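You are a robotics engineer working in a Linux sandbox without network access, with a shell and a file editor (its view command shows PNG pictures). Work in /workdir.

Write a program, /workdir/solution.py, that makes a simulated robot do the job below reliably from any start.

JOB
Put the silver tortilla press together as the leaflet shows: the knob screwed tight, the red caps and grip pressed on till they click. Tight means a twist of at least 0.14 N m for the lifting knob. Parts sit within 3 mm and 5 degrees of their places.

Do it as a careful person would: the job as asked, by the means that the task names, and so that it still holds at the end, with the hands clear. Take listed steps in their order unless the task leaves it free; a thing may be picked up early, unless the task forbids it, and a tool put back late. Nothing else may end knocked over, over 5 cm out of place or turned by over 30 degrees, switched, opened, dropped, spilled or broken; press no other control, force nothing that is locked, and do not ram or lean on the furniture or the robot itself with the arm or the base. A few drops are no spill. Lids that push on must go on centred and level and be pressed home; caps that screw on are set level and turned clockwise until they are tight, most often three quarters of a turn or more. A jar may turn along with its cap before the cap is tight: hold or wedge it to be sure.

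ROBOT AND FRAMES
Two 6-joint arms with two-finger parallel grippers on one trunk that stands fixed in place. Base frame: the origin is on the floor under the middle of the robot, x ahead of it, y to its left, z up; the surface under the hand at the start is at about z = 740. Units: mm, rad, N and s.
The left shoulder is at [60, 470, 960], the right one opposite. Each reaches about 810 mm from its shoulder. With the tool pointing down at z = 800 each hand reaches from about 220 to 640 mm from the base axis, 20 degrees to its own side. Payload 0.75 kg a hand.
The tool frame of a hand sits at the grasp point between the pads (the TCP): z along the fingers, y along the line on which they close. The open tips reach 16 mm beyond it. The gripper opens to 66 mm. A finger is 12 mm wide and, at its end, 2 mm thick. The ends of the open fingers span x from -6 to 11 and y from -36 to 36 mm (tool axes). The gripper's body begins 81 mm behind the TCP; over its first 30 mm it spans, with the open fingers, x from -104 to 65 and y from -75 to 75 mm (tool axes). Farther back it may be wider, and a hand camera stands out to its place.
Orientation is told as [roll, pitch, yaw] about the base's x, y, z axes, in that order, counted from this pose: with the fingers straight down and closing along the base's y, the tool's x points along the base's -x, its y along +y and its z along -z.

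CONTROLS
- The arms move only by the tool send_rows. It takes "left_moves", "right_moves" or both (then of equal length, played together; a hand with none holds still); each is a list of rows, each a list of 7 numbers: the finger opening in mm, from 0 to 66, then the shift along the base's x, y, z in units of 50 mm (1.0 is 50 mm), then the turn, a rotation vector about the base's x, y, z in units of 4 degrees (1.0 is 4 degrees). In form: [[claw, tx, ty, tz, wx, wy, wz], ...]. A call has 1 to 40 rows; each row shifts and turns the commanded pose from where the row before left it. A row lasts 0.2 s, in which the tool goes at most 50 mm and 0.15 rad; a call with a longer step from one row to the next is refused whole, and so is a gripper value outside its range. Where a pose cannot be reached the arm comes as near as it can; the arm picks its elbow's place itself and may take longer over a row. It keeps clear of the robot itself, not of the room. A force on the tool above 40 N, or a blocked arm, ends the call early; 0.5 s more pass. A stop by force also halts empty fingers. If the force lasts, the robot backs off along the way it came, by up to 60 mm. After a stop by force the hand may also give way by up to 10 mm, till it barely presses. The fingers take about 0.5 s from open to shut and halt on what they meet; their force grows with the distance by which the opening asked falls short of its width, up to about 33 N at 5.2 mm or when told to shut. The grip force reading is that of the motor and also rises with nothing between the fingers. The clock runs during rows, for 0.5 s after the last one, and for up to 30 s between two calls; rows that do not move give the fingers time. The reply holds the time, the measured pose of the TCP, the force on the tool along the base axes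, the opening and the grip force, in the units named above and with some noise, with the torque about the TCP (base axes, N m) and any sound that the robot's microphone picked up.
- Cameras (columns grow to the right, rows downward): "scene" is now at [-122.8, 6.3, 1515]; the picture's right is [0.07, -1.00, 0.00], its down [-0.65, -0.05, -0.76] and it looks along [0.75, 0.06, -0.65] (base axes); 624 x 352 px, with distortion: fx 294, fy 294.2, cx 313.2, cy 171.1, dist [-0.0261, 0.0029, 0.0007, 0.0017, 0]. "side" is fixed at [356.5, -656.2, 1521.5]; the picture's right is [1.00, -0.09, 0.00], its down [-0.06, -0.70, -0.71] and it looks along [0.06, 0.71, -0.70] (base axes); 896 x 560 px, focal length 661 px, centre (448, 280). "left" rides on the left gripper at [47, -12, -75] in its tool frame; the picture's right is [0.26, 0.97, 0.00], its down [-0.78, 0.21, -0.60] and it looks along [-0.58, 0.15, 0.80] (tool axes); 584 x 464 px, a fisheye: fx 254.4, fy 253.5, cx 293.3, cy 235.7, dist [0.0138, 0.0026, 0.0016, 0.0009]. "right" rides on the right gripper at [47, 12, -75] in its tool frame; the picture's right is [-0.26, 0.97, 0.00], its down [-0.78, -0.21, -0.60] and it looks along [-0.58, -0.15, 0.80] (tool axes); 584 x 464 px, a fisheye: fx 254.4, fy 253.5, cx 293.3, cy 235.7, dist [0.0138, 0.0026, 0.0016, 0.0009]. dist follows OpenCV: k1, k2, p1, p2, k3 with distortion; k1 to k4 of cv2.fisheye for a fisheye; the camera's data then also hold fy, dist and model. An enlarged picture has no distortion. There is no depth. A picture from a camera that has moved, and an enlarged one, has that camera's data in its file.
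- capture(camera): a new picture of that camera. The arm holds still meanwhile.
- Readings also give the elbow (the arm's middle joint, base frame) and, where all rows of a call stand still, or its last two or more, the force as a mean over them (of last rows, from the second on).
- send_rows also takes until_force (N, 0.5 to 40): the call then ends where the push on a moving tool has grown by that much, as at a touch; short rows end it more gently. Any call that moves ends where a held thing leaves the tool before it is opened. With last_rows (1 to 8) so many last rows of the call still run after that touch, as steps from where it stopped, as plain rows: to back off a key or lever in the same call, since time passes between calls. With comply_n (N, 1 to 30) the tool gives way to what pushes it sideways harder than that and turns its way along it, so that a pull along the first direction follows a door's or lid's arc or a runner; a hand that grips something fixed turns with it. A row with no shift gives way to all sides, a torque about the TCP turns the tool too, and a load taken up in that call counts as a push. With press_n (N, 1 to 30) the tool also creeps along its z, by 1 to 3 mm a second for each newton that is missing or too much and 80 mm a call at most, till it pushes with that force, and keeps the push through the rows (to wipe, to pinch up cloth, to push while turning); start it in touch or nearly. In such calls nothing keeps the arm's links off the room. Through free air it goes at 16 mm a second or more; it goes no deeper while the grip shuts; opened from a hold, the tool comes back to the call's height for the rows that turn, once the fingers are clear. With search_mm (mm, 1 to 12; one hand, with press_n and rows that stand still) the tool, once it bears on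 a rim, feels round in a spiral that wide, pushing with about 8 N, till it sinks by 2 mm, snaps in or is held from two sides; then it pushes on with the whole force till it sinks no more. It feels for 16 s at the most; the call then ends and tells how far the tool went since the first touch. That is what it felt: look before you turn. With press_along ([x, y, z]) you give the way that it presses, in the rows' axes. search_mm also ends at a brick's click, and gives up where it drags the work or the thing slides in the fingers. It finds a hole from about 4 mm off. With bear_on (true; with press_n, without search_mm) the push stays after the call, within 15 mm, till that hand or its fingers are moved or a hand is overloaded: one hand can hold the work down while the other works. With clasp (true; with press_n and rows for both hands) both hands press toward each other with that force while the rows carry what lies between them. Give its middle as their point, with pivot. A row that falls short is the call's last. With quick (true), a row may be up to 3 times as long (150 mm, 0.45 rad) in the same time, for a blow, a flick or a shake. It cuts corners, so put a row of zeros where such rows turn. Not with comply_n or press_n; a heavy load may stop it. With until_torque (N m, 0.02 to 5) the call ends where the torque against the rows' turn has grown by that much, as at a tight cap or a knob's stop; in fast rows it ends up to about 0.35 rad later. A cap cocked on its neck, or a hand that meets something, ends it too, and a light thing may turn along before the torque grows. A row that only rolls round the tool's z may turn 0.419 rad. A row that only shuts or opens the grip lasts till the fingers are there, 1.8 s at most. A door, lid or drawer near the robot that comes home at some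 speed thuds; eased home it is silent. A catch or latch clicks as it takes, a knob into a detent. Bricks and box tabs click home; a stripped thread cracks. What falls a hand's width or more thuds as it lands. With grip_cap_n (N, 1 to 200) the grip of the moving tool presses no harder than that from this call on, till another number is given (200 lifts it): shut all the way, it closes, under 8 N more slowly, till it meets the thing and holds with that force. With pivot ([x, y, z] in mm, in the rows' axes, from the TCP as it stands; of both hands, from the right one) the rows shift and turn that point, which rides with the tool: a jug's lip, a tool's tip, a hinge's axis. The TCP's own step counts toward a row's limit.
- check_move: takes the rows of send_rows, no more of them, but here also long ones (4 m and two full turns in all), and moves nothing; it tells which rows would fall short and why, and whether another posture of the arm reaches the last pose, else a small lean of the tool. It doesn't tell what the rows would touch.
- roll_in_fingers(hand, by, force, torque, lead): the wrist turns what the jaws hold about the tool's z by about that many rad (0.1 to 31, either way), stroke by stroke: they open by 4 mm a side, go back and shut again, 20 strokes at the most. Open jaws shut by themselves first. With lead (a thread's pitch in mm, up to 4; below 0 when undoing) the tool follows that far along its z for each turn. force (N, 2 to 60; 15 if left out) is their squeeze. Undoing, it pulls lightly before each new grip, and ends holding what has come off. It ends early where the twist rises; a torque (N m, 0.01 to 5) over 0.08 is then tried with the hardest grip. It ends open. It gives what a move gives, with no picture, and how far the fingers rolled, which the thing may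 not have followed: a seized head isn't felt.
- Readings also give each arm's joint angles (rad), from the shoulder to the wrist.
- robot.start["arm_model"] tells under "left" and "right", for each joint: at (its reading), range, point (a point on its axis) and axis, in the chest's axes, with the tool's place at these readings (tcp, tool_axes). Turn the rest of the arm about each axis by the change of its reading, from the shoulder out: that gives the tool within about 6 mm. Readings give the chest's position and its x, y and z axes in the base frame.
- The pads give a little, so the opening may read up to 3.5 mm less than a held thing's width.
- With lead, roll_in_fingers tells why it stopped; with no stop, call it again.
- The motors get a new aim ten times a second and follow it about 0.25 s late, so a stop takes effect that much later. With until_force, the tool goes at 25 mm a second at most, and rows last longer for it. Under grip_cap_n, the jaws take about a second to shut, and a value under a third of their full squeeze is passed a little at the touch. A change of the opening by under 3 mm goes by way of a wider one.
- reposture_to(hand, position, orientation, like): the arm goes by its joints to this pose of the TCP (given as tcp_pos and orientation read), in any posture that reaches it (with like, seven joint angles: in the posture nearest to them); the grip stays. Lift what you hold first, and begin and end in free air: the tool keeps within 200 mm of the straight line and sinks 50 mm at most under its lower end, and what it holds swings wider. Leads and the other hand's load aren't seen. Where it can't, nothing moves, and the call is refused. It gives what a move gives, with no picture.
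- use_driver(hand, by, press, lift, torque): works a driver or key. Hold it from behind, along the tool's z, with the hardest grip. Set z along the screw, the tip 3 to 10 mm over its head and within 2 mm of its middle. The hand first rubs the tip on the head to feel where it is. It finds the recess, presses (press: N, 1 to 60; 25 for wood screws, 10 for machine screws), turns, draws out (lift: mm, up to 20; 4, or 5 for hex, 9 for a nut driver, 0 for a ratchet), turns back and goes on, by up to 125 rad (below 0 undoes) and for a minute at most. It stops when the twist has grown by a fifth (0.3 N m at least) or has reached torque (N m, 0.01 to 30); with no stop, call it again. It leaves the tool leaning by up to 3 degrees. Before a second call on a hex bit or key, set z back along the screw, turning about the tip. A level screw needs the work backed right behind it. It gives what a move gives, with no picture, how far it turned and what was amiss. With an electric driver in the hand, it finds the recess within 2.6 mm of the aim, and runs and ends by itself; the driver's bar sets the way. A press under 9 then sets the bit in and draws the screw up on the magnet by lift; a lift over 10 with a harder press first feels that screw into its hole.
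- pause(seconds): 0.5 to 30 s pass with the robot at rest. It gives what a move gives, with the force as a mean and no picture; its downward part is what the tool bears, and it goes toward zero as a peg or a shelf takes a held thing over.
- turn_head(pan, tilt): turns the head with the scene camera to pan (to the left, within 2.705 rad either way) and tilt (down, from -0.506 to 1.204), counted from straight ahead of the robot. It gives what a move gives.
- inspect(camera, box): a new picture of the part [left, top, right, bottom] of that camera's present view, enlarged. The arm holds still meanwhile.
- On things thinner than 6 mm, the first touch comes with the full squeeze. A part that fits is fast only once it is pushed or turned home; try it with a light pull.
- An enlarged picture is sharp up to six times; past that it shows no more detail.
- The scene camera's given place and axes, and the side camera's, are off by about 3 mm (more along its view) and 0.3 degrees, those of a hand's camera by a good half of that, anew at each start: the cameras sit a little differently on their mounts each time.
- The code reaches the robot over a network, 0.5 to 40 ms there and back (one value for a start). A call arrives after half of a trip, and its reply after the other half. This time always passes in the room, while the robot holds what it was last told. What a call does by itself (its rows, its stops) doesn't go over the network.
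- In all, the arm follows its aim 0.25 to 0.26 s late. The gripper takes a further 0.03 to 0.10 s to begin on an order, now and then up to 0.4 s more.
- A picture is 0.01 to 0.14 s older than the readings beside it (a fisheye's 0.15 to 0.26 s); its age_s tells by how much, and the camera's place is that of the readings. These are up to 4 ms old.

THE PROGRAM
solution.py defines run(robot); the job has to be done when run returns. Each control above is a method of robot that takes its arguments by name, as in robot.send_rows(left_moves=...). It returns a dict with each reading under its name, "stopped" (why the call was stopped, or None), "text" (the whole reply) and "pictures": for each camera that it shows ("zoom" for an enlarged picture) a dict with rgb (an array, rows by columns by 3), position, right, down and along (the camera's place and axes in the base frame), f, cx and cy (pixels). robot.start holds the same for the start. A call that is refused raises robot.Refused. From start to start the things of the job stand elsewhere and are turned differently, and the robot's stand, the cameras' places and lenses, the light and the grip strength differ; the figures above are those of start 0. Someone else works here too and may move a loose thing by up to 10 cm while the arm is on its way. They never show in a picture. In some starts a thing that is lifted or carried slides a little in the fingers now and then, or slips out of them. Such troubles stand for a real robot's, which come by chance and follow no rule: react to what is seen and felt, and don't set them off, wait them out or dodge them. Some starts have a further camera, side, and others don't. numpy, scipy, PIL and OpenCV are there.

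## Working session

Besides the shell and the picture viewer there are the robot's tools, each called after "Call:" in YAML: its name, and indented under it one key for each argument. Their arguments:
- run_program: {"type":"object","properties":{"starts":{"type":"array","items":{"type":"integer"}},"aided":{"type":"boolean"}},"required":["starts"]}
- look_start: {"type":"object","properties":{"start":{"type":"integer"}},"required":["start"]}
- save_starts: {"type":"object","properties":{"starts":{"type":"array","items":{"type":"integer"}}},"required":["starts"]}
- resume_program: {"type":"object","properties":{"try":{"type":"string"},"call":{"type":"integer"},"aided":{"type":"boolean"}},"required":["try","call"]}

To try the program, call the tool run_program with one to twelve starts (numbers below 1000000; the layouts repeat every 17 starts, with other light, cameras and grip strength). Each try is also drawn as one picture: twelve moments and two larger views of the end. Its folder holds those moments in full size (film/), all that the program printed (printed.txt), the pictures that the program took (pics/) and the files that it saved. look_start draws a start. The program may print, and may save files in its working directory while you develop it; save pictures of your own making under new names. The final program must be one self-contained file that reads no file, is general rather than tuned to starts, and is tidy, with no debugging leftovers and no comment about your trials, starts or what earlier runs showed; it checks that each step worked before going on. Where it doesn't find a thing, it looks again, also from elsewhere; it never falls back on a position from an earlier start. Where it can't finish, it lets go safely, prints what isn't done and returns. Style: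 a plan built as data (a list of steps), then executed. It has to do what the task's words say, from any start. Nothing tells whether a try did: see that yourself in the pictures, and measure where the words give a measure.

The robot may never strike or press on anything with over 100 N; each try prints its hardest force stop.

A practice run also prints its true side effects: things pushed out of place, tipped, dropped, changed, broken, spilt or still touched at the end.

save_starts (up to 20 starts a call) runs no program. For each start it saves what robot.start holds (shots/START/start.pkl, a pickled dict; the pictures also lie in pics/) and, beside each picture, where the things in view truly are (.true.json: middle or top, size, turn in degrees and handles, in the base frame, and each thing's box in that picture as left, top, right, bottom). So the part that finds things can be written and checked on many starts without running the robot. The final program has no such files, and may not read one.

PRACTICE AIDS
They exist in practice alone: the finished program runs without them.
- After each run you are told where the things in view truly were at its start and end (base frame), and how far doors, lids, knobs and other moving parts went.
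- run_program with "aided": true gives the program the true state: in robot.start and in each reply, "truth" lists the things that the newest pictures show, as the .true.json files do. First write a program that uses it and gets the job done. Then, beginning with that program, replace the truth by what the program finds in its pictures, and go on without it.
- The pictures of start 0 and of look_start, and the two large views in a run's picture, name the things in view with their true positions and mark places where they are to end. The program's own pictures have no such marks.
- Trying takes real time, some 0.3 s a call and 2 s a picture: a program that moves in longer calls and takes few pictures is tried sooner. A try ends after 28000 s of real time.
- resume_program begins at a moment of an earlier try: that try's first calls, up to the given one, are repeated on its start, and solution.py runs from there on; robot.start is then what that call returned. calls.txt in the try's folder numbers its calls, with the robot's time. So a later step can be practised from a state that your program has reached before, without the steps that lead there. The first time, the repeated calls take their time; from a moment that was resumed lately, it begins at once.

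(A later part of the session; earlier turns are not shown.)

```bash
cd /workdir; cat src/k_steps.py
```

```text
PECKS = [0 * Z, 0 * Z] + [r * turn(a)[:3, 0] for r, first in ((2.6, 0), (4.6, 0), (3.6, 45)) for a in first + vec(0, 180, 90, 270)]
SOFT_GRIP, FIRM_GRIP, FULL_GRIP, TIGHT = 15, 23, 200, 0.24


def misfit(part):
    """How far a seated part's middle is from its place (mm) and how far it is turned (degrees)."""
    off = inv(part.seat.T) @ part.T
    turned = np.arccos(min(off[2, 2], 1.0)) if part.kind.round else norm(rotvec(off[:3, :3]))
    return norm(apply(off, part.solid.centre) - part.solid.centre), np.degrees(turned)


def lies_true(part, within):
    shift, turned = misfit(part)
    return shift < within and turned < 3.5


class Fitting:
    """A held part on its way into its seat. Places are those of its tip, in the seat's axes."""

    def __init__(self, job, seat, hold):
        self.job, self.seat, self.hold, self.hand = job, seat, hold, hold.hand
        self.part, self.on, self.eyes = hold.hand.held, job.seated(seat.on), [hold.hand]
        self.bearing = 0 * Z

    @property
    def frame(self):
        return self.on.world @ self.seat.T @ pose(None, self.seat.tip)

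    def tool(self, place, roll=0.0):
        tip = pose(None, self.seat.tip)
        return self.frame @ pose(rot(Y * np.radians(-roll)), place) @ inv(tip) @ self.hold.turn @ inv(self.part.T)

    def error(self, point=None):
        """Where the tip, or another point of the part, is from where it belongs."""
        point = self.seat.tip if point is None else point
        return apply(inv(self.on.world @ self.seat.T) @ self.part.world @ inv(self.hold.turn), point) - point

    def look(self, span=NEAR):
        look(self.eyes, [self.part, self.job.base], span)

    def steer(self, place, roll=0.0, within=0.8):
        self.hand.slide(self.tool(place, roll), step=6.0, within=within, point=apply(self.part.T, self.seat.tip))
        self.note()

    def push(self, place, roll=0.0):
        self.hand.slide(self.tool(place, roll), step=2.5, touching=True)
        self.note()

    def note(self):
        self.hand.way_out = (self.seat.mouth + 15 - self.error()[2]) * self.frame[:3, 2]

    def watch(self, sides, spot, busy, nearest):
        """Has the other hand's camera watch a spot of the base, from one of the sides."""
        other, T = self.hand.other, self.job.base.world
        sides = sides @ T[:3, :3].T - 0.25 * other.chain.sign * Y
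        place = lookout(other, apply(T, spot), sides, np.vstack([self.hold.spheres, *busy]), nearest)
        if place is not None:
            other.go(place, 10.0)
            self.eyes.append(other)

    def back_up(self):
        """Has the other hand hold what the part goes on; the lever is set straight and kept down."""
        other = self.hand.other
        (straighten if self.on.kind is LEVER else take)(other, self.on, self.hold.helper)
        if self.on.kind is LEVER:
            other.exert = self.bearing = -4 * Z
            other.play([other.aim])
        self.eyes.append(other)

    def call_other(self):
        """Brings the other hand to back the work or to watch it."""
        seat = self.seat
        if seat.backed:
            self.back_up()
        elif seat is LOWER_SEAT:
            self.watch(seat.views, seat.spot, [], 170)
        elif seat is not KNOB_SEAT:
            sweep = [as_spheres(self.part.points(self.tool(d * Z) @ self.part.T), 1.0) for d in (0, seat.hover)]
            self.watch(seat.views, seat.spot, sweep, 85)
        self.look(LOST)

    def come_in(self):
        """Brings the part before its seat."""
        self.hand.go(self.tool(self.seat.hover * Z))
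        self.call_other()
        slip = self.part.T @ self.hold.grasp.T
        if norm(apply(slip, PINCH) - PINCH) > 8 or norm(rotvec(slip[:3, :3])) > 0.35:
            raise Trouble(f'the {self.part.name} has slid too far in the fingers')

    def enter_fork(self):
        """A knuckle fits its fork too closely to drop in: it goes in rolled, feels for one ear and is set straight."""
        roll = 7.0 if self.part.kind is LEVER else 5.0
        first = min((1, -1), key=lambda k: self.hand.chain.stretch(self.tool(30 * Z, k * roll)))
        for k, aside in ((first, 0), (first, 2), (-first, 0)):
            self.steer(((4 + aside) * k, 0, 35), k * roll, 1.5)
            self.look()
            self.steer(((4 + aside) * k, 0, 29), k * roll)
            for x, z, share in ((4 + aside, 20.5, 1), (-6, 16.5, 1), (-4, 12, 0.7)):
                self.push((x * k, 0, z), k * roll * share)
            self.look()
            if self.error()[2] < 19.5:
                return self.push(6 * Z)
            self.push(35 * Z)
        raise Trouble(f'the {self.part.name} does not go between the ears')

    def set_down(self, height):
        """Floats the part just over its seat, corrects, and lowers it."""
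        for _ in range(3):
            self.look()
            self.hand.slide(self.tool(height * Z), step=5.0, within=0.7, point=PINCH)
            self.push(-3 * Z)
            self.look()
            if max(norm(self.error(p) * (1, 1, 0.4)) for p in (self.seat.tip, self.part.solid.centre)) < 1.7:
                return
            self.push(height * Z)
        self.push(-3 * Z)

    def thrust(self, aside, depth):
        """Pushes the part on for as long as it follows, steering against the sag that would make it bind."""
        goal = self.error()[2]
        while self.error()[2] - goal < 5.5 and goal > depth - 7:
            goal = max(self.error()[2] - 9, depth - 7)
            line = aside * np.clip(goal / (0.8 * self.seat.mouth), 0.3, 1)
            self.push(line + np.clip(0.7 * (line - self.error()), -3, 3) * (1, 1, 0) + goal * Z)

    def insert(self, depth):
        """Slides the part in along its axis to within that depth of home; where it sticks, it is tried a little aside."""
        self.steer((self.seat.mouth + 6) * Z, within=1.2)
        self.look()
        pecks, deepest = list(PECKS), self.seat.mouth
        while pecks:
            aside = pecks.pop(0)
            self.steer(aside + min(self.error()[2] + 3, self.seat.mouth + 3) * Z, within=0.7)
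            self.thrust(aside, depth)
            if not self.hand.feels() and self.error()[2] < self.seat.mouth - 9:
                self.hand_over()
                break
            self.look()
            if self.error()[2] < depth:
                return
            if self.error()[2] < deepest - 3.5:
                pecks, deepest = PECKS[1:], self.error()[2]
        raise Trouble(f'the {self.part.name} does not slide home')

    def squeeze(self, force, from_here=False):
        """The two hands push the part and the work together."""
        hands, axis = (self.hand, self.hand.other), self.frame[:3, 2]
        hands[0].exert, hands[1].exert = -force * axis, force * axis + self.bearing
        rows = [hand.rows([hand.q + hand.trim if from_here else hand.aim] * 3) for hand in hands]
        rows = [r + [r[0][:1] + [0] * 6] * (max(map(len, rows)) - len(r)) for r in rows]
        reply = self.job.robot.send_rows(**{hand.side + '_moves': r for hand, r in zip(hands, rows)})
        for hand in hands:
            hand.read(reply)
            if reply['stopped']:
                hand.rest()
        return not reply['stopped']

    def click(self):
        """Presses harder and harder till the part clicks, then eases off without any pull on it."""
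        room, self.part.seat = self.job.room, self.seat
        for _ in range(2):
            for force in range(3, 31, 3):
                if not self.squeeze(force) or room.latched:
                    break
            self.squeeze(3, from_here=True)
            if room.latched:
                break
        self.look()
        if not room.latched and self.job.attempt > 2:
            room.latched = norm(self.error() * (0.4, 0.4, 1)) < 1.0
        for hand in self.eyes:
            hand.claw = hand.grasp.width + 14
        self.squeeze(1)

    def hand_over(self):
        """From now on the part goes with what it sits on."""
        self.part.attach(self.on, inv(self.on.world) @ self.part.world @ inv(self.hold.turn))
        self.part.seat, self.hand.held = self.seat, None

    def leave(self):
        """Lets the part go in its seat and looks at it."""
        self.hand_over()
        for hand in self.eyes:
            if hand.grasp is not None:
                hand.let_go()
        look(self.eyes, [self.job.base], FAR)


def bring(job, seat):
    fitting = Fitting(job, seat, job.fetch(seat))
    fitting.come_in()
    return fitting


def regrasp(job, seat, holds):
    """Takes hold again of a part in its seat."""
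    part, hold = job.seated(seat), cheapest(holds.values())
    if hold is None:
        raise Trouble(f'no hand can take hold of the {part.name} in its place')
    hold.hand.other.go_home()
    take(hold.hand, part, hold)
    own(hold.hand, part, hold)
    part.seat = seat
    return Fitting(job, seat, hold)


def haul_base(job, haul, drift):
    """Draws the base along; drift: that of the room when the haul was planned."""
    base, hand, room = job.base, haul.hold.hand, job.room
    hand.other.go_home()
    take(hand, base, haul.hold)
    own(hand, base, haul.hold)
    base.seat, lift = BASE_SEAT, (5.5 if haul.raised else 2.0) * Z
    poses = [shifted(T, room.drift - drift) for T in haul.poses]
    hand.exert = lift
    if haul.raised:
        hand.slide(haul.stance(poses[0]) @ haul.hold.T, step=4.0, within=3.0)
    for i in range(2, len(poses), 4):
        hand.exert, hand.wring = lift + 0.8 * vec(haul.force[i].real, haul.force[i].imag, 0), 0.8 * haul.wring[i]
        hand.slide(*[haul.stance(T) @ haul.hold.T for T in poses[i - 1:i + 3]], touching=True)
    hand.exert, hand.wring = 0 * Z, 0.0
    hand.slide(room.standing(poses[-1]) @ haul.hold.T, step=4.0, touching=True)
    base.attach(None, room.standing(base.world))
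    hand.let_go()


def lifters_of(job, *without):
    """The hands that can get at the upper plate once the small parts and the given ones are out of the way."""
    bare = job.obstacles(*job.small([]), *without)
    return {hand for hand, _ in picks_of(job.hands, job.upper, bare) or slides_of(job.hands, job.upper, bare)}


def bring_near(job, seat):
    """Clears the front of the bench and draws the base there, where both hands reach all round it."""
    base, upper, hands = job.base, job.upper, job.hands
    for _ in range(7):
        lifters, fixtures, job.station = lifters_of(job), job.fixtures(), None
        if lifters and station_cost(hands, base.T, fixtures, lifters, 0.8) < 20:
            job.station = base.T
            job.clear(job.zone())
            job.park(upper, job.zone(), ready=True)
            job.station = None
            return
        best, hauls, stays = np.inf, [], [] if lifters else [(inv(upper.T), upper.solid)]
        for cost, T in stations(hands, base, fixtures, stays, lifters or lifters_of(job, base) or hands):
            found = plan_hauls(hands, base, T, fixtures + stays)
            if found and cost + sum(haul.cost for haul in found) < best:
                best, hauls, job.station = cost + sum(haul.cost for haul in found), found, T
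        if not hauls:
            break
        drift, zone = job.room.drift, job.zone()
        for haul in hauls:
            zone += [shadow(base.points(a), base.points(b)) for a, b in zip(haul.poses[::4], haul.poses[4::4])]
            zone += [shadow(haul.spheres[haul.spheres[:, 2] - haul.spheres[:, 3] < 800])]
        for part in job.small([]):
            job.park(part, zone)
        for part in [upper] * bool(lifters) + [p for p in job.loose() if p.kind is PIN]:
            job.park(part, zone, ready=True)
        job.clear(zone, but=upper)
        haul_base(job, hauls[0], drift)
        job.survey()
    raise Trouble('the base cannot be brought to where both hands reach it')


def lay_plate(job, seat):
    """Lays a plate in its place."""
    if job.seated(seat) is None:
        fitting = bring(job, seat)
        if seat is LOWER_SEAT:
            fitting.steer(12 * Z, within=1.5)
        else:
            fitting.enter_fork()
        fitting.set_down(7.0 if seat is LOWER_SEAT else 3.5)
        fitting.leave()
        if lies_true(fitting.part, 2.3):
            return
    centre(job, seat, 2.0)


def centre(job, seat, within=1.4):
    """Shifts a seated plate within its play till it lies in the middle of its place."""
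    part = job.seated(seat)
    for allowed in (within, within + 0.3, within + 0.6, 2.8):
        job.look_over()
        if lies_true(part, allowed):
            return
        if allowed == 2.8:
            break
        fitting = regrasp(job, seat, all_holds(job.hands, part.kind.grasps, part.kind, part.world, 8 * Z, job.obstacles(),
                                               play=15.0, roll=0.3, reach=LAY_REACH + 15, spare=0.4))
        fitting.hand.exert = part.kind.weight * Z
        fitting.watch(LOWER_SEAT.views, LOWER_SEAT.spot, [], 150)
        fitting.look(LOST)
        fitting.set_down(7.0 if seat is LOWER_SEAT else 2.0)
        fitting.leave()
    raise Trouble(f'the {part.name} does not lie true')


def lay_lever(job, seat):
    """Lays the lever in its fork, and slides it along there till its eye lies between the holes of the ears."""
    lever, base = job.seated(seat), job.base

    def place():
        return base.world @ shifted(seat.T, lever.T[1, 3] * Y + FORK * Y)

    if lever is None:
        fitting = bring(job, seat)
        fitting.enter_fork()
        fitting.look()
        fitting.steer(3 * Z)
        fitting.push(-3 * Z)
        fitting.hand_over()
        lever, hold = fitting.part, fitting.hold
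    else:
        hold = cheapest(job.goals(seat).values())
        if hold is None:
            raise Trouble('no hand reaches the lever')
        hold.hand.other.go_home()
        approach(hold.hand, hold, lambda: place() @ inv(hold.turn), [base])
    hand = hold.hand
    hand.grasp = hold.grasp
    for allowed in (1.0, 1.2, 1.4, 1.6, 1.9, 2.2, 0):
        hand.relax()
        hand.grip(hold.opening)
        with suppress(Unseen):
            look([hand], [lever, base])
        if lever.score < 0.6 * LEVER.score:
            hand.let_go()
            job.confirm(lever)
            raise Trouble('the lever does not lie in its fork')
        shift = base.world[:3, 1] * -(lever.T[1, 3] + FORK)
        if norm(shift) < allowed:
            return hand.let_go()
        if allowed:
            hand.slide(place() @ hold.grasp.T, step=4.0, within=1.0, point=PINCH)
            hand.pinch(hold.grasp)
            hand.slide(shifted(hand.now, shift), step=2.0, within=0.5, point=PINCH)
    raise Trouble('the eye of the lever does not line up with the ears')


def slip_in(job, seat):
    """Slides a pin through its hinge, or the knob onto its stud; if that has failed before, the hinge is lined up anew."""
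    part, depth = job.seated(seat), 2.5 if seat.kind is PIN else 8.0
    if part is None:
        if job.attempt and seat is HINGE_PIN:
            centre(job, UPPER_SEAT)
        if job.attempt and seat is PIVOT_PIN:
            lay_lever(job, LEVER_SEAT)
        fitting = bring(job, seat)
    elif misfit(part)[0] > depth + 2:
        fitting = regrasp(job, seat, job.goals(seat))
        part.seat = None
        fitting.call_other()
    else:
        return
    fitting.insert(depth)
    fitting.leave()


def press_on(job, seat):
    """Presses a cap or the grip on till it clicks, while the other hand holds the pin or the lever against it."""
    part, room = job.seated(seat), job.room
    if part is not None and part.fast:
        return
    if part is None:
        fitting = bring(job, seat)
    else:
        fitting = regrasp(job, seat, job.goals(seat))
        fitting.call_other()
    room.latched = False
    if part is None:
        fitting.insert(8.0 if seat.kind is CAP else 20.0)
    fitting.click()
    with suppress(Unseen):
        fitting.leave()
    part = fitting.part
    part.fast = room.latched
    if part.score < 0.6 * part.kind.score:
        job.confirm(part)
    if not part.fast:
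        raise Trouble(f'the {part.name} has not clicked home')


def twist_home(hand):
    """Turns on in small steps with a firm grip; tells whether the twist rose to the tight one."""
    hand.grip(0, grip_cap_n=FIRM_GRIP)
    twists = [0.0]
    for _ in range(30):
        angle = hand.chain.sign * hand.aim[5] + 0.02
        if angle > 3.0:
            break
        hand.roll(angle, 0.02)
        twists.append(hand.twist)
        if np.mean(twists[-2:]) > TIGHT:
            return True
    return False


def screw_tight(job, seat):
    """Turns the knob stroke by stroke, the wrist's axis on the knob's, till it is tight."""
    knob = job.seated(seat)
    hold = cheapest(job.goals(seat).values())
    if hold is None:
        raise Trouble('no hand reaches the knob')
    hand = hold.hand
    hand.other.go_home()
    hand.claw = 46.0
    hand.go(back(knob.world @ hold.T, 18))
    seen = []
    for angle in (0.54, -2.6):
        hand.roll(angle, 0.3)
        look([hand], [job.base], FAR)
        seen.append(hand.T @ inv(hand.now) @ knob.world)
    axis, hand.tool.T = unit(seen[0][:3, 2] + seen[1][:3, 2]), np.eye(4)
    point = np.mean([apply(T @ hold.T, PINCH[2] * Z) for T in seen], 0)
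    R = tool_frame(-axis, hand.T[:3, 1])
    try:
        for stroke in range(16):
            depth = 2 + min(0.8 * stroke, max(knob.T[2, 3] - STUD[2], 0))
            hand.slide(pose(R, point + (PINCH[2] - depth) * axis), step=5.0, within=0.8, point=PINCH)
            hand.relax()
            hand.pinch(hold.grasp, grip_cap_n=SOFT_GRIP)
            hand.exert = -3 * axis
            if not hand.roll(2.5, 0.14, until_torque=0.12) and twist_home(hand):
                break
            hand.exert = 0 * axis
            hand.grip(44)
            hand.roll(-2.6, 0.3)
        else:
            raise Trouble('the knob does not get tight')
    finally:
        hand.relax()
        hand.grip(44, grip_cap_n=FULL_GRIP)
    hand.let_go()
    look([hand], [job.base], FAR)
    if misfit(knob)[0] > 3.0:
        raise Trouble('the knob has not gone down on its stud')


def check(job, seat):
    """Looks the finished press over, and swings the lever to the middle of its play."""
    grip, lever = job.seated(GRIP_SEAT), job.seated(LEVER_SEAT)
    for allowed in (1.6, 2.0, 2.4, 3.0):
        job.look_over(grip)
        if lies_true(lever, allowed):
            return
        hold = cheapest(all_holds(job.hands, GRIP.grasps, GRIP, job.base.world @ GRIP_SEAT.on_base, 0 * Z,
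                                  job.obstacles(grip), play=32.0, roll=0.25, spare=0.4).values())
        if hold is not None and allowed < 3.0:
            hold.hand.other.go_home()
            straighten(hold.hand, grip, hold)
            hold.hand.let_go()
    raise Trouble('the lever does not lie true')


PLAN = [
    ('set the base where both hands reach it', bring_near, BASE_SEAT),
    ('lay the lower plate on the base', lay_plate, LOWER_SEAT),
    ('lay the upper plate between the low ears', lay_plate, UPPER_SEAT),
    ('push a pin through the hinge', slip_in, HINGE_PIN),
    ('press a cap on the hinge pin', press_on, HINGE_CAP),
    ('set the knob on its stud', slip_in, KNOB_SEAT),
    ('screw the knob tight', screw_tight, KNOB_SEAT),
    ('centre the upper plate', centre, UPPER_SEAT),
    ('lay the lever between the tall ears', lay_lever, LEVER_SEAT),
    ('push a pin through the lever', slip_in, PIVOT_PIN),
    ('press a cap on the lever pin', press_on, PIVOT_CAP),
    ('press the grip on the lever', press_on, GRIP_SEAT),
    ('look the press over', check, BASE_SEAT),
]


def carry_through(job, step, seat, fresh):
    """Does a step, after trouble again from a new survey; gives the last trouble if it cannot be done."""
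    for job.attempt in range(7):
        try:
            if job.attempt or fresh:
                job.survey()
            return step(job, seat)
        except (Trouble, job.robot.Refused) as trouble:
            reason = str(trouble)
            job.recover()
    return reason


def run(robot):
    job = Job(robot)
    for i, (name, step, seat) in enumerate(PLAN):
        reason = carry_through(job, step, seat, fresh=i == 0)
        if reason is not None:
            print(f'Could not {name}: {reason}.')
            print('Not done: ' + '; '.join(name for name, _, _ in PLAN[i:]) + '.')
            return
    job.recover()
    print('The tortilla press is put together.')
```

```bash
cd /workdir; cat src/k_plan.py src/k_look.py src/k_kinds.py
```

```text
HEAVY, LIFT_REACH, LAY_REACH = 3.0, 508.0, 545.0


class Hold:
    """A hand's grasp of a part at some pose: the part's turn under it, its cost and the room that the arm takes up."""

    def __init__(self, hand, grasp, turn, opening, cost, spheres):
        self.hand, self.grasp, self.turn, self.opening = hand, grasp, turn, opening
        self.T, self.cost, self.spheres = turn @ grasp.T, cost, spheres
        self.drag = self.helper = None


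def cheapest(options):
    return min(options, key=lambda option: option.cost, default=None)


def strain(hand, poses, postures):
    """How awkward the poses are for the arm and for its camera."""
    q, stretch = np.array(postures), max(hand.chain.stretch(T) for T in poses)
    return ((max(0, stretch - 555) / 30) ** 2 + 6 * max(0, 0.55 - q[:, 4].min()) + 3 * max(0, np.abs(q[:, [3, 5]]).max() - 2.5)
            + 0.1 * abs(q[0, 3]) + 0.03 * abs(q[0, 5]) + 2 * max(0, poses[0][2, :3] @ hand.mount[:3, 2] + 0.35))


def best_hold(hand, grasp, kind, T, way, obstacles, play=22.0, roll=0.15, reach=LIFT_REACH, spare=1.0, skew=0):
    """The best turn of a grasp on a part at T, for the hand to come in and to move on by the way; or None.

    skew: the fingers come in turned by so many degrees, and turn the part as they shut."""
    options, best, opening = [], None, min(66.0, grasp.width + play)
    pinch = pose(None, apply(grasp.T, PINCH))
    turns = np.array([pinch @ turn(a) @ inv(pinch) for a in (skew, -skew)]) if skew else kind.turns
    tools = T @ turns @ grasp.T
    for i in np.flatnonzero((tools[:, 2, 2] < -0.2) & (np.abs(tools[:, 2, 1]) < roll)):
        poses = [tools[i], back(tools[i], 50), shifted(tools[i], way)]
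        burden = hand.chain.leverage(tools[i]) * (kind.weight > HEAVY)
        if burden < reach and hand.chain.stretch(tools[i]) < 615:
            postures = [hand.posture(A, spare) for A in poses]
            if all(q is not None for q in postures) and np.ptp(postures, axis=0).max() < 1.2:
                options.append((strain(hand, poses, postures) + grasp.cost + max(0, burden - 490) / 8 * (reach < np.inf), i, postures))
    for cost, i, postures in sorted(options, key=lambda option: option[0]):
        if best is not None and cost + 0.35 > best.cost:
            break
        spheres = [hand.spheres(postures[0], opening)]
        gap = gap_to(spheres[0], obstacles, 6.0)
        if gap > 0.5:
            spheres += [hand.spheres(q, opening) for q in postures[1:]]
            gap = gap_to(np.vstack(spheres[1:]), obstacles, gap)
        if gap > 0.5:
            spheres = np.vstack(spheres)
            cost += 2 / (gap + 1) + (14 - gap_to(spheres[spheres[:, 3] > 14], obstacles, 14.0)) / 7
            if best is None or cost < best.cost:
                best = Hold(hand, grasp, turns[i], opening, cost, spheres)
    return best


def all_holds(hands, grasps, kind, T, way, obstacles, **options):
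    """The possible holds by their (hand, grasp)."""
    found = {(hand, grasp): best_hold(hand, grasp, kind, T, way, obstacles, **options) for hand in hands for grasp in grasps}
    return {key: hold for key, hold in found.items() if hold is not None}


def unrolled(kind, T):
    """The same pose of a lying round part, rolled about its axis so that its y axis is level."""
    if not kind.round or abs(T[2, 2]) > 0.9:
        return T
    return pose(tool_frame(T[:3, 2], np.cross(Z, T[:3, 2])), T[:3, 3])


def lift_of(part):
    """How far a part is raised when it is picked up: a standing pin has to clear its socket."""
    return Z * (70 if part.kind is PIN and part.world[2, 2] > 0.9 else 45)


def drags(hand, part, obstacles):
    """Poses to which a part can be slid, straight and towards the hand's side, shortest first; each with its test."""
    T, beside = part.world, [o for o in obstacles if o[1] is not part.solid]
    toward = unit((hand.chain.shoulder - T[:3, 3]) * (1, 1, 0))
    moves = [(far + 0.4 * abs(swerve) + abs(yaw), far, swerve, yaw) for far in range(30, 320, 20)
             for swerve in both_ways(0, 17, 35, 52, 70) for yaw in both_ways(0, 25, 50)]

    def test(end, steps):
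        return cache(lambda: all(gap_to(as_spheres(part.points(between(T, end, s)) + 9 * Z, 7 * min(1, 2 * s)), beside, 1.0) > 0
                                 for s in np.linspace(1, 0, steps, endpoint=False)))

    ends = [(cost / 150, shifted(pose(rot(Z * np.radians(yaw)) @ T[:3, :3], T[:3, 3]), far * turn(swerve)[:3, :3] @ toward), far)
            for cost, far, swerve, yaw in sorted(moves)]
    return [(cost, end, test(end, far // 20 + 2)) for cost, end, far in ends]


def picks_of(hands, part, obstacles):
    """The holds by which a part can be lifted; a heavy one that lies far out is first dragged nearer."""
    kind, T, way = part.kind, unrolled(part.kind, part.world), lift_of(part)
    part.attach(part.parent, T if part.parent is None else part.T)
    found = all_holds(hands, kind.grasps, kind, T, way, obstacles, reach=np.inf)
    if kind.weight < HEAVY:
        return found or all_holds(hands, kind.grasps, kind, T, way, obstacles, play=11.0, spare=0.4)
    beside = [o for o in obstacles if o[1] is not part.solid]
    options = {hand: drags(hand, part, obstacles) for hand in {hand for hand, _ in found}}
    for (hand, grasp), hold in list(found.items()):
        if hand.chain.leverage(T @ hold.T) <= LIFT_REACH:
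            hold.cost += max(0, hand.chain.leverage(T @ hold.T) - 490) / 8
        else:
            for cost, end, free in options[hand]:
                if hand.chain.leverage(end @ hold.T) < LIFT_REACH - 15 and free() \
                        and all(best_hold(hand, grasp, kind, between(T, end, s), way, beside, reach=np.inf) for s in (1, 0.5)):
                    hold.cost, hold.drag = hold.cost + 1 + cost, end
                    break
            else:
                del found[hand, grasp]
    return found


def slides_of(hands, part, obstacles):
    """Holds that cannot lift a part but slide it to where it can be grasped well."""
    kind, T, room = part.kind, part.world, hands[0].room
    beside = [o for o in obstacles if o[1] is not part.solid]

    def slides(hand, holds, reach):
        for cost, end, free in drags(hand, part, obstacles) if holds else []:
            if room.inward(end[:3, 3]) > 30 and min(hand.chain.stretch(end @ g.T) for g in kind.grasps) < 555 and free() \
                    and all_holds([hand], kind.grasps, kind, end, lift_of(part), beside + [(inv(end), kind.solid)], reach=reach):
                found = {key: hold for key, hold in holds.items() if best_hold(*key, kind, end, 0 * Z, beside, roll=0.3, reach=np.inf)}
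                for hold in found.values():
                    hold.cost, hold.drag = hold.cost + cost, end
                if found:
                    return found
        return {}

    for skew in (0, 14, 26):
        holds = {hand: all_holds([hand], kind.hauls, kind, T, 0 * Z, obstacles, play=22 + skew / 2, roll=0.3, reach=np.inf,
                                 spare=0.5, skew=skew) for hand in hands}
        for reach in (LIFT_REACH + 20, np.inf):
            found = {key: hold for hand in hands for key, hold in slides(hand, holds[hand], reach).items()}
            if found:
                return found
    return {}


def outside(zone, kind, T, margin=8.0):
    """Whether a part at T leaves the zone free; hands reach over low parts, but not over a standing grip."""
    points = apply(T, kind.points)
    return apart(zone, points[::3]) > margin + 85 * (points[:, 2].max() > 810)


def rests(room, part, hands, zone, count):
    """Free resting poses for a part outside a zone, at so many places that lie well for all of the hands."""
    kind, obstacles, found, taken = part.kind, room.obstacles(part), [], []
    places = room.places(20.0)
    cost = sum((np.linalg.norm((places - h.chain.shoulder)[:, :2], axis=1) - 400) ** 2 for h in hands) \
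        + 30 * np.linalg.norm(places - part.middle, axis=1)
    ring = as_spheres(np.zeros((1, 3)), 17 if kind.solid.radius > 60 else 30)
    for place in places[np.argsort(cost)]:
        if all(norm(place - other) > 55 for other in taken) and apart(zone, [place]) > 15 \
                and gap_to(ring + (*(place + Z * (ring[0, 3] + 1)), 0), obstacles, 1.0) > 0:
            for stand in kind.stands(30, [tilt for tilt in kind.tilts if tilt < 180 or part.world[2, 2] < -0.9]):
                T = unrolled(kind, shifted(stand, place))
                points = part.points(T) * (1, 1, 0) + Z * (place[2] + ring[0, 3] + 1)
                if (place[2] == TABLE or room.inward(points).min() > 14) and outside(zone, kind, T, 24) \
                        and gap_to(as_spheres(points, ring[0, 3]), obstacles, 1.0) > 0:
                    found.append(T)
                    taken = [p for p in taken if p is not place] + [place]
            if len(taken) == count:
                break
    return found


def next_hop(room, part, picks, goals, zone):
    """The pick, the resting pose and the hold there that bring a part nearest to being picked by one of the goal holds.

    Its last rest lies outside the zone. Without goals, any rest outside the zone will do."""
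    kind, obstacles = part.kind, room.obstacles(part, *(h.tool for hand, _ in picks for h in (hand, hand.other)))
    first = cheapest(picks.values()).hand
    both = (first, first.other)
    places = [T for hands in (both[:1], both[1:], both) for T in rests(room, part, hands, zone, 4 * len(hands))]
    last = len(places)

    @cache
    def hold(i, key):
        return best_hold(*key, kind, places[i], 45 * Z, obstacles + [(inv(places[i]), kind.solid)])

    def toll(i):
        """Lying round parts may roll."""
        return 4 * (kind.round and abs(places[i][2, 2]) < 0.9) + norm(places[i][:3, 3] - part.middle) / 600

    value = {key: goal.cost for key, goal in goals.items()}
    for level in range(3):
        onward = {i: [hold(i, key).cost + value[key] for key in value if hold(i, key)] if goals else [0]
                  for i in range(len(places) if level else last)}
        onward = {i: min(costs) + toll(i) for i, costs in onward.items() if costs}
        ways = [(picks[key].cost + hold(i, key).cost + cost, i, key) for i, cost in onward.items() for key in picks if hold(i, key)]
        if ways:
            _, i, key = min(ways, key=lambda way: way[0])
            return picks[key], places[i], hold(i, key)
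        for key in [(hand, grasp) for hand in both for grasp in kind.grasps if (hand, grasp) not in value]:
            costs = [hold(i, key).cost + cost + 3 for i, cost in onward.items() if hold(i, key)]
            value.update({key: min(costs)} if costs else {})
        places += rests(room, part, both, [], 5) if zone and level == 0 else []


class Seat:
    """Where a part belongs, as a pose on the part of another seat, with z pointing the way out.

    play: how far the seated part can shift and turn about its tip. mouth: how far out it first meets the other part.
    hover: from how far out it comes in. slants: those of the grasps that can put it there, each with a cost.
    backed: the grasps with which the other hand can hold the part that it goes on.
    spot and views: what the other hand's camera watches, and from where."""

    def __init__(self, kind, on, T, play, hover, mouth, slants=None, tip=(0, 0, 0), backed=(), spot=None, views=(Z,)):
        self.kind, self.on, self.T, self.play, self.tip = kind, on, T, play, np.array(tip, float)
        self.hover, self.mouth, self.backed, self.views = hover, mouth, backed, np.array(views)
        self.grasps = {g: slants[g.slant] if slants else 0 for g in kind.grasps if not g.cost and (not slants or g.slant in slants)}
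        self.on_base = T if on is None else on.on_base @ T
        self.spot = apply(self.on_base, self.tip + mouth * Z) if spot is None else np.array(spot, float)


def pin_seat(y, z):
    return Seat(PIN, BASE_SEAT, pose(rot(Y * -np.pi / 2), (35.8, y, z)), (1.5, 1.5, 3, 0.03, 0.03, 0), 80, 60, {-48: 4, -60: 0.7, -75: 0},
                views=[vec(-0.2, k, 0.9) for k in (1, -1)])


def cap_seat(pin):
    return Seat(CAP, pin, pose(rot(X * np.pi), 11.3 * Z), (0.5, 0.5, 3, 0.01, 0.01, 0), 36, 11.5, {a: max(abs(a) - 40, 0) / 8 for a in SLANTS[:7]},
                backed=PIN.grasps[:11])


BASE_SEAT = Seat(BASE, None, np.eye(4), None, 0, 0)
LOWER_SEAT = Seat(LOWER, BASE_SEAT, pose(None, DISC_Z * Z), (1.5, 1.5, 0.4, 0.004, 0.004, 0.05), 55, 5, spot=(0, 0, 30))
UPPER_SEAT = Seat(UPPER, BASE_SEAT, pose(None, (0, -0.4, 31.6)), (1, 1.4, 0.6, 0.005, 0.005, 0.03), 58, 24,
                  tip=(0, 110.4, 11.7), views=[vec(k * 0.4, 0.4, 1) for k in (1, -1)])
HINGE_PIN = pin_seat(FORK, HINGE_Z)
HINGE_CAP = cap_seat(HINGE_PIN)
KNOB_SEAT = Seat(KNOB, UPPER_SEAT, pose(None, STUD), (0.5, 0.5, 4, 0.01, 0.01, 0), 34, 11.9, {0: 0})
LEVER_SEAT = Seat(LEVER, BASE_SEAT, pose(rot(X * -0.01), (0, -FORK, PIVOT_Z)), (0.4, 2, 0.3, 0.008, 0.02, 0.03), 55, 24,
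                  views=[vec(k * 0.7, -0.1, 1) for k in (1, -1)])
PIVOT_PIN = pin_seat(-FORK, PIVOT_Z)
PIVOT_CAP = cap_seat(PIVOT_PIN)
GRIP_SEAT = Seat(GRIP, LEVER_SEAT, pose(rot(X * -np.pi / 2), 164.5 * Y), (0.5, 0.5, 3, 0.01, 0.01, 0), 55, 35.5,
                 backed=[g for y in (115, 80) for g in flat_grasps(vec(0, y, -1), X, 13.8, LEANS)[::2]])
SEATS = [BASE_SEAT, LOWER_SEAT, UPPER_SEAT, HINGE_PIN, HINGE_CAP, KNOB_SEAT, LEVER_SEAT, PIVOT_PIN, PIVOT_CAP, GRIP_SEAT]


def seat_holds(hands, seat, base, obstacles, spare=1.0):
    """The holds that put a part into its seat when the base stands at that pose, the press built up to there."""
    obstacles = obstacles + [(inv(base @ s.on_base), s.kind.solid) for s in SEATS[:SEATS.index(seat) + 1]]
    T, options = base @ seat.on_base, dict(play=15.0, roll=0.9, reach=LAY_REACH + 15 * (1 - spare), spare=spare)
    found = all_holds(hands, seat.grasps, seat.kind, T, seat.hover * T[:3, 2], obstacles, **options)
    for hold in found.values():
        hold.cost += seat.grasps[hold.grasp]
    if seat.backed and found:
        others, T = {hand.other for hand, _ in found}, base @ seat.on.on_base
        helpers = all_holds(others, seat.backed, seat.on.kind, T, 0 * Z, obstacles, **options)
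        for key, hold in list(found.items()):
            hold.helper = next((h for h in sorted(helpers.values(), key=lambda h: h.cost)
                                if h.hand is not hold.hand and gap_between(h.spheres, hold.spheres) > 22), None)
            if hold.helper is None:
                del found[key]
            else:
                hold.cost += hold.helper.cost
    return found


def lookout(hand, point, sides, busy, nearest=85):
    """A free pose from which the hand's camera sees a point, from one of the sides and past the busy spheres; or None."""
    obstacles, options, best = hand.room.obstacles(hand.tool, hand.other.tool), [], (np.inf, None)
    for side in (rot(Z * a) @ X for a in np.arange(18) * np.pi / 9):
        for R in (tool_frame(lean(tilt, side), np.cross(Z, side)) @ rot(Z * k * np.pi / 2) for tilt in (15, 35, 55) for k in range(4)):
            for distance in nearest + vec(0, 45, 90):
                T = pose(R, point - distance * R[:, 2])
                eye = apply(T, hand.mount[:3, 3])
                options.append((3 * (1 - (unit(sides) @ unit(eye - point)).max()) + distance / 200, T, eye))
    for cost, T, eye in sorted(options, key=lambda option: option[0]):
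        q = hand.posture(T, 1.0) if cost < best[0] else None
        sight = np.c_[np.linspace(eye, point + 40 * unit(eye - point), 10), np.linspace(0, 10, 10)]
        if q is not None and gap_between(sight, busy) > 0:
            spheres, cost = hand.spheres(q, 66), cost + 0.3 * strain(hand, [T], [q])
            if cost < best[0] and gap_between(spheres, busy) > 40 and gap_to(spheres, obstacles) > 25:
                best = cost, T
    return best[1]
NEAR, FAR, LOST = 3.0, 15.0, 32.0
IN_FINGERS = (2.5, 0.8, 2.5, 0.03, 0.12, 0.03)


def slack(part, room, shift, span):
    """A frame at the point about which the part would turn, as loose as its pose is in doubt."""
    if isinstance(part.parent, Part):
        tip = pose(None, part.seat.tip)
        frame = Frame(part.T @ tip, part.seat.play, part.parent)
        frame.start = part.seat.T @ tip
        return frame
    if part.parent is not None:
        return Frame(pose(None, PINCH), IN_FINGERS, part.parent)
    spread = vec(3, 3, 1, 0.012, 0.012, 0.04) if span == NEAR else vec(4, 4, 1.5, 0.03, 0.03, min(7 / part.solid.radius, 0.2))
    spread[5] *= not part.kind.round or abs(part.T[2, 2]) < 0.9
    frame = Frame(pose(None, part.middle), spread, shift)
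    if part.kind is BASE:
        frame.start = room.standing(part.T) @ inv(part.T) @ frame.T
    return frame


def swings(part, hands):
    """The turns with which a part is sought by the hand that carries it and by any other: it may have swivelled
    between the fingers, or on what it stands on."""
    step, held = 7 / part.solid.radius, any(hand.held is part for hand in hands)
    options = (int(0.42 / step), part.parent.world[:3, 1]), (int(step < 0.2 and not held), Z)
    return [[k * step * axis for k in range(-count, count + 1)] for count, axis in options]


def rummage(shots, lever, blockers):
    """Finds the lever where it lies in its fork; there it can only have slid along its bar and swung aside."""
    frame, found = lever.parent, []
    frame.T = frame.start
    slides, axes = np.arange(-22, 22.1, 0.5), frame.world[:3, :3]
    for yaw in np.arange(-4, 5) * 0.015:
        trial = swung(lever, yaw * axes[:, 2])
        scores = sum(sweep_scores(view, Frame(camera.world), trial, blockers, slides[:, None] * axes[:, 1], 1)
                     for view, camera in shots) - 0.002 * np.abs(slides)
        found.append((scores.max(), slides[scores.argmax()], yaw))
    _, slide, yaw = max(found)
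    frame.T = frame.start = frame.T @ pose(rot(yaw * Z), slide * Y)


def align(shots, hands, parts, span, floor):
    """Fits the hands, the parts and all that is joined to them to the pictures.

    Gives how well the parts show, 1 being a sure sighting; under the floor, the fit is undone."""
    room, both = hands[0].room, (hands[0], hands[0].other)
    bodies = [p for p in room.parts if any(p.root is q.root for q in parts)]
    before = [(f, f.parent, f.T) for f in bodies + [h.tool for h in hands]]
    shift = Frame(np.eye(4), (room.doubt, room.doubt, 0, 0, 0, 0) if span == LOST else None)
    frames = [slack(p, room, shift, span) for p in bodies]
    for part, frame in zip(bodies, frames):
        part.attach(frame)
    for hand in both:
        hand.tool.start, hand.tool.spread = hand.tool.T, np.repeat(hand.doubt, 3) if hand in hands else None
    blockers = [p for p in room.parts if p.found and p not in bodies] + both[0].shapes() + both[1].shapes() + [room.sockets]
    if span == NEAR:
        fit(shots, bodies, blockers, NEAR + 1)
    else:
        sought = [p for p in bodies if (p in parts or p.solid.radius > 60) and p.seat is not LEVER_SEAT]
        track(shots, bodies, blockers, {p: swings(p, both) for p in sought}, span)
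    for lever in (p for p in parts if p.seat is LEVER_SEAT):
        rummage(shots, lever, [b for b in bodies + blockers if b is not lever])
        fit(shots, bodies, blockers, 1.0)
    drift, shift.T = shift.T[:3, 3] * (1, 1, 0), np.eye(4)
    for part, (_, parent, _) in zip(bodies, before):
        part.attach(parent)
    quality = min(p.score / p.kind.score for p in parts)
    if quality < floor:
        for frame, _, T in before:
            frame.T = T
    elif span == LOST and any(p.root.parent is None for p in parts):
        room.shift(drift)
    return quality


def true_view(shot):
    view, camera = shot
    view.T = camera.world
    return view


def check_stance(hand, part, shot):
    """From close by, makes sure that a red or dark part lies the way round that the head saw."""
    best = examine(true_view(shot), hand.room, part, part.T, hand.shapes())
    part.seen_close = max(best.score, part.score) > 0.75 * part.kind.score
    if part.seen_close and best.score > part.score - 0.03 and best.T[:3, 2] @ part.T[:3, 2] < 0.85:
        part.T = best.T
        raise Trouble(f'the {part.name} lies another way round')


def look(hands, parts, span=NEAR):
    """Takes pictures with the hands' cameras and learns from them where the fingers and the parts truly are."""
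    reply = hands[0].robot.pause(seconds=0.5)
    for hand in hands:
        hand.read(reply)
        if hand.held is not None and not hand.feels():
            raise Trouble(f'the {hand.held.name} is no longer in the fingers')
    shots, floor, seen = [hand.shot() for hand in hands], 0.6, False
    for s, enough in ((NEAR, 0.75), (FAR, 0.6), (LOST, 0.6)):
        if s >= span:
            quality = align(shots, hands, parts, s, floor)
            if quality >= floor:
                floor, seen = quality + 0.1, True
            if floor >= enough + 0.1:
                break
    if parts[0].parent is None and parts[0].solid.tone != 'any' and not parts[0].seen_close:
        check_stance(hands[0], parts[0], shots[0])
    if not seen:
        raise Unseen(f'the {min(parts, key=lambda p: p.score / p.kind.score).name} is not where it should be')
    for hand in hands:
        if parts != [hand.held]:
            hand.doubt = vec(2.0, 0.015)
PINCH = vec(0.7, 0, 11)


class Grasp:
    """The tool's pose on a part, with the pads pinching it at a point where it is so wide; a shallow one has a cost."""

    def __init__(self, point, approach, closing, width, slant, cost=0):
        R = tool_frame(approach, closing)
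        self.T, self.width, self.slant, self.cost = pose(R, point - R @ PINCH), width, slant, cost


def lean(degrees, toward):
    return np.sin(np.radians(degrees)) * toward - np.cos(np.radians(degrees)) * Z


def flat_grasps(point, closing, width, slants, roll=0):
    """Pinches of two upright faces, the hand either way round."""
    R = rot(np.cross(Z, closing) * np.radians(roll))
    return [Grasp(point, R @ lean(a, np.cross(Z, closing)), k * R @ closing, width + abs(roll) / 5, a, abs(roll) / 7)
            for a in slants for k in (1, -1)]


def round_grasps(height, width, slants, cost=0):
    """Pinches of a round part; at slant 0 the fingers point along it, to the end that goes on first."""
    return [Grasp(height * Z, lean(a, X), Y, width, a, cost) for a in slants]


class Kind:
    """A sort of part: its shape, its weight, the score of a sure sighting, the tilts at which it rests, the turns
    that leave it the same, its grasps, further grasps that only serve to slide it, and the piece of it that has a tone."""

    def __init__(self, name, solid, weight, score, tilts, turns, grasps, hauls=(), patch=None):
        self.name, self.solid, self.weight, self.score, self.tilts = name, solid, weight, score, tilts
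        self.turns, self.grasps, self.hauls, self.patch = np.array(turns), grasps, hauls, patch or solid
        self.points = solid.edges[::len(solid.edges) // 90 + 1, :3]
        self.round = len(turns) > 2

    def stands(self, step, tilts=None):
        """Its resting poses about the origin, a step in degrees apart."""
        found = []
        for tilt in self.tilts if tilts is None else tilts:
            for yaw in [0] if self.round and tilt % 180 == 0 else np.arange(0, 360, step):
                R = rot(Z * np.radians(yaw)) @ rot(X * np.radians(tilt))
                x, y, _ = R @ self.solid.centre
                found.append(pose(R, (-x, -y, -(self.solid.edges[:, :3] @ R[2]).min())))
        return found


def both_ways(*angles):
    return [k * a for a in angles for k in ((1, -1) if a else (1,))]


LEANS, SLANTS = both_ways(0, 15, 30, 40, 50, 58), both_ways(0, 20, 40, 48, 60, 75, 90, 115, 135, 150, 180)
SAME, ROUND = [turn(0)], [turn(a) for a in range(0, 360, 15)]
BASE = Kind('base', base_solid(), 16, 0.48, (0,), SAME, [],
            flat_grasps(vec(0, -FORK, 56), X, 48.4, LEANS) + flat_grasps(vec(0, FORK, 38), X, 48.4, LEANS))
LOWER = Kind('lower plate', lower_solid(), 1.2, 0.72, (0,), [turn(0), turn(180)], flat_grasps(vec(97, 0, 15), X, 12.1, LEANS))
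UPPER = Kind('upper plate', upper_solid(), 6.4, 0.62, (0,), SAME, flat_grasps(vec(0, 12, 22), X, 11.6, LEANS),
             [g for roll in (0, 14, -14) for point, width in ((vec(0, 12, 27), 11.6), (vec(0, -58, 26), 11.6), (vec(0, 110, 13), 32))
              for g in flat_grasps(point, X, width, LEANS[3:], roll)])
LEVER = Kind('lever', lever_solid(), 0.9, 0.62, (-1.4,), [turn(0), pose(rot(Y * np.pi))],
             flat_grasps(vec(0, 35, -1), X, 13.8, LEANS)[1::2], flat_grasps(vec(0, 135, -1), X, 13.8, LEANS))
PIN = Kind('pin', pin_solid(), 0.3, 0.54, (83.3,), ROUND, round_grasps(74, 21.8, SLANTS[:-6]),
           patch=Solid(1.6, 'dark').rod((0, 0, 0), Z, (60, 80), 10.9).done())
CAP = Kind('cap', cap_solid(), 0.1, 0.66, (0, 90, 180), ROUND,
           round_grasps(13, 21.8, SLANTS[:-8]) + round_grasps(7, 21.8, SLANTS[-6:-1]) + round_grasps(17.5, 21.8, both_ways(45, 55), 6))
GRIP = Kind('grip', grip_solid(), 0.3, 0.75, (0, 90), ROUND, round_grasps(50, 24, SLANTS[:-6]))
KNOB = Kind('knob', knob_solid(), 0.2, 0.58, (0, 69.5, 90, 180), ROUND,
            round_grasps(22.5, 29.6, SLANTS[:-6]) + round_grasps(17, 29.6, SLANTS[-6:-2]))
FEET = np.array([(x, y, 0.0) for x in (-56, 56) for y in (-56, 56)])
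BOARD = Solid(12.0).box((-165, 165), (-390, 390), (TABLE, BOARD_TOP), 1.0, 0.3).done()
```

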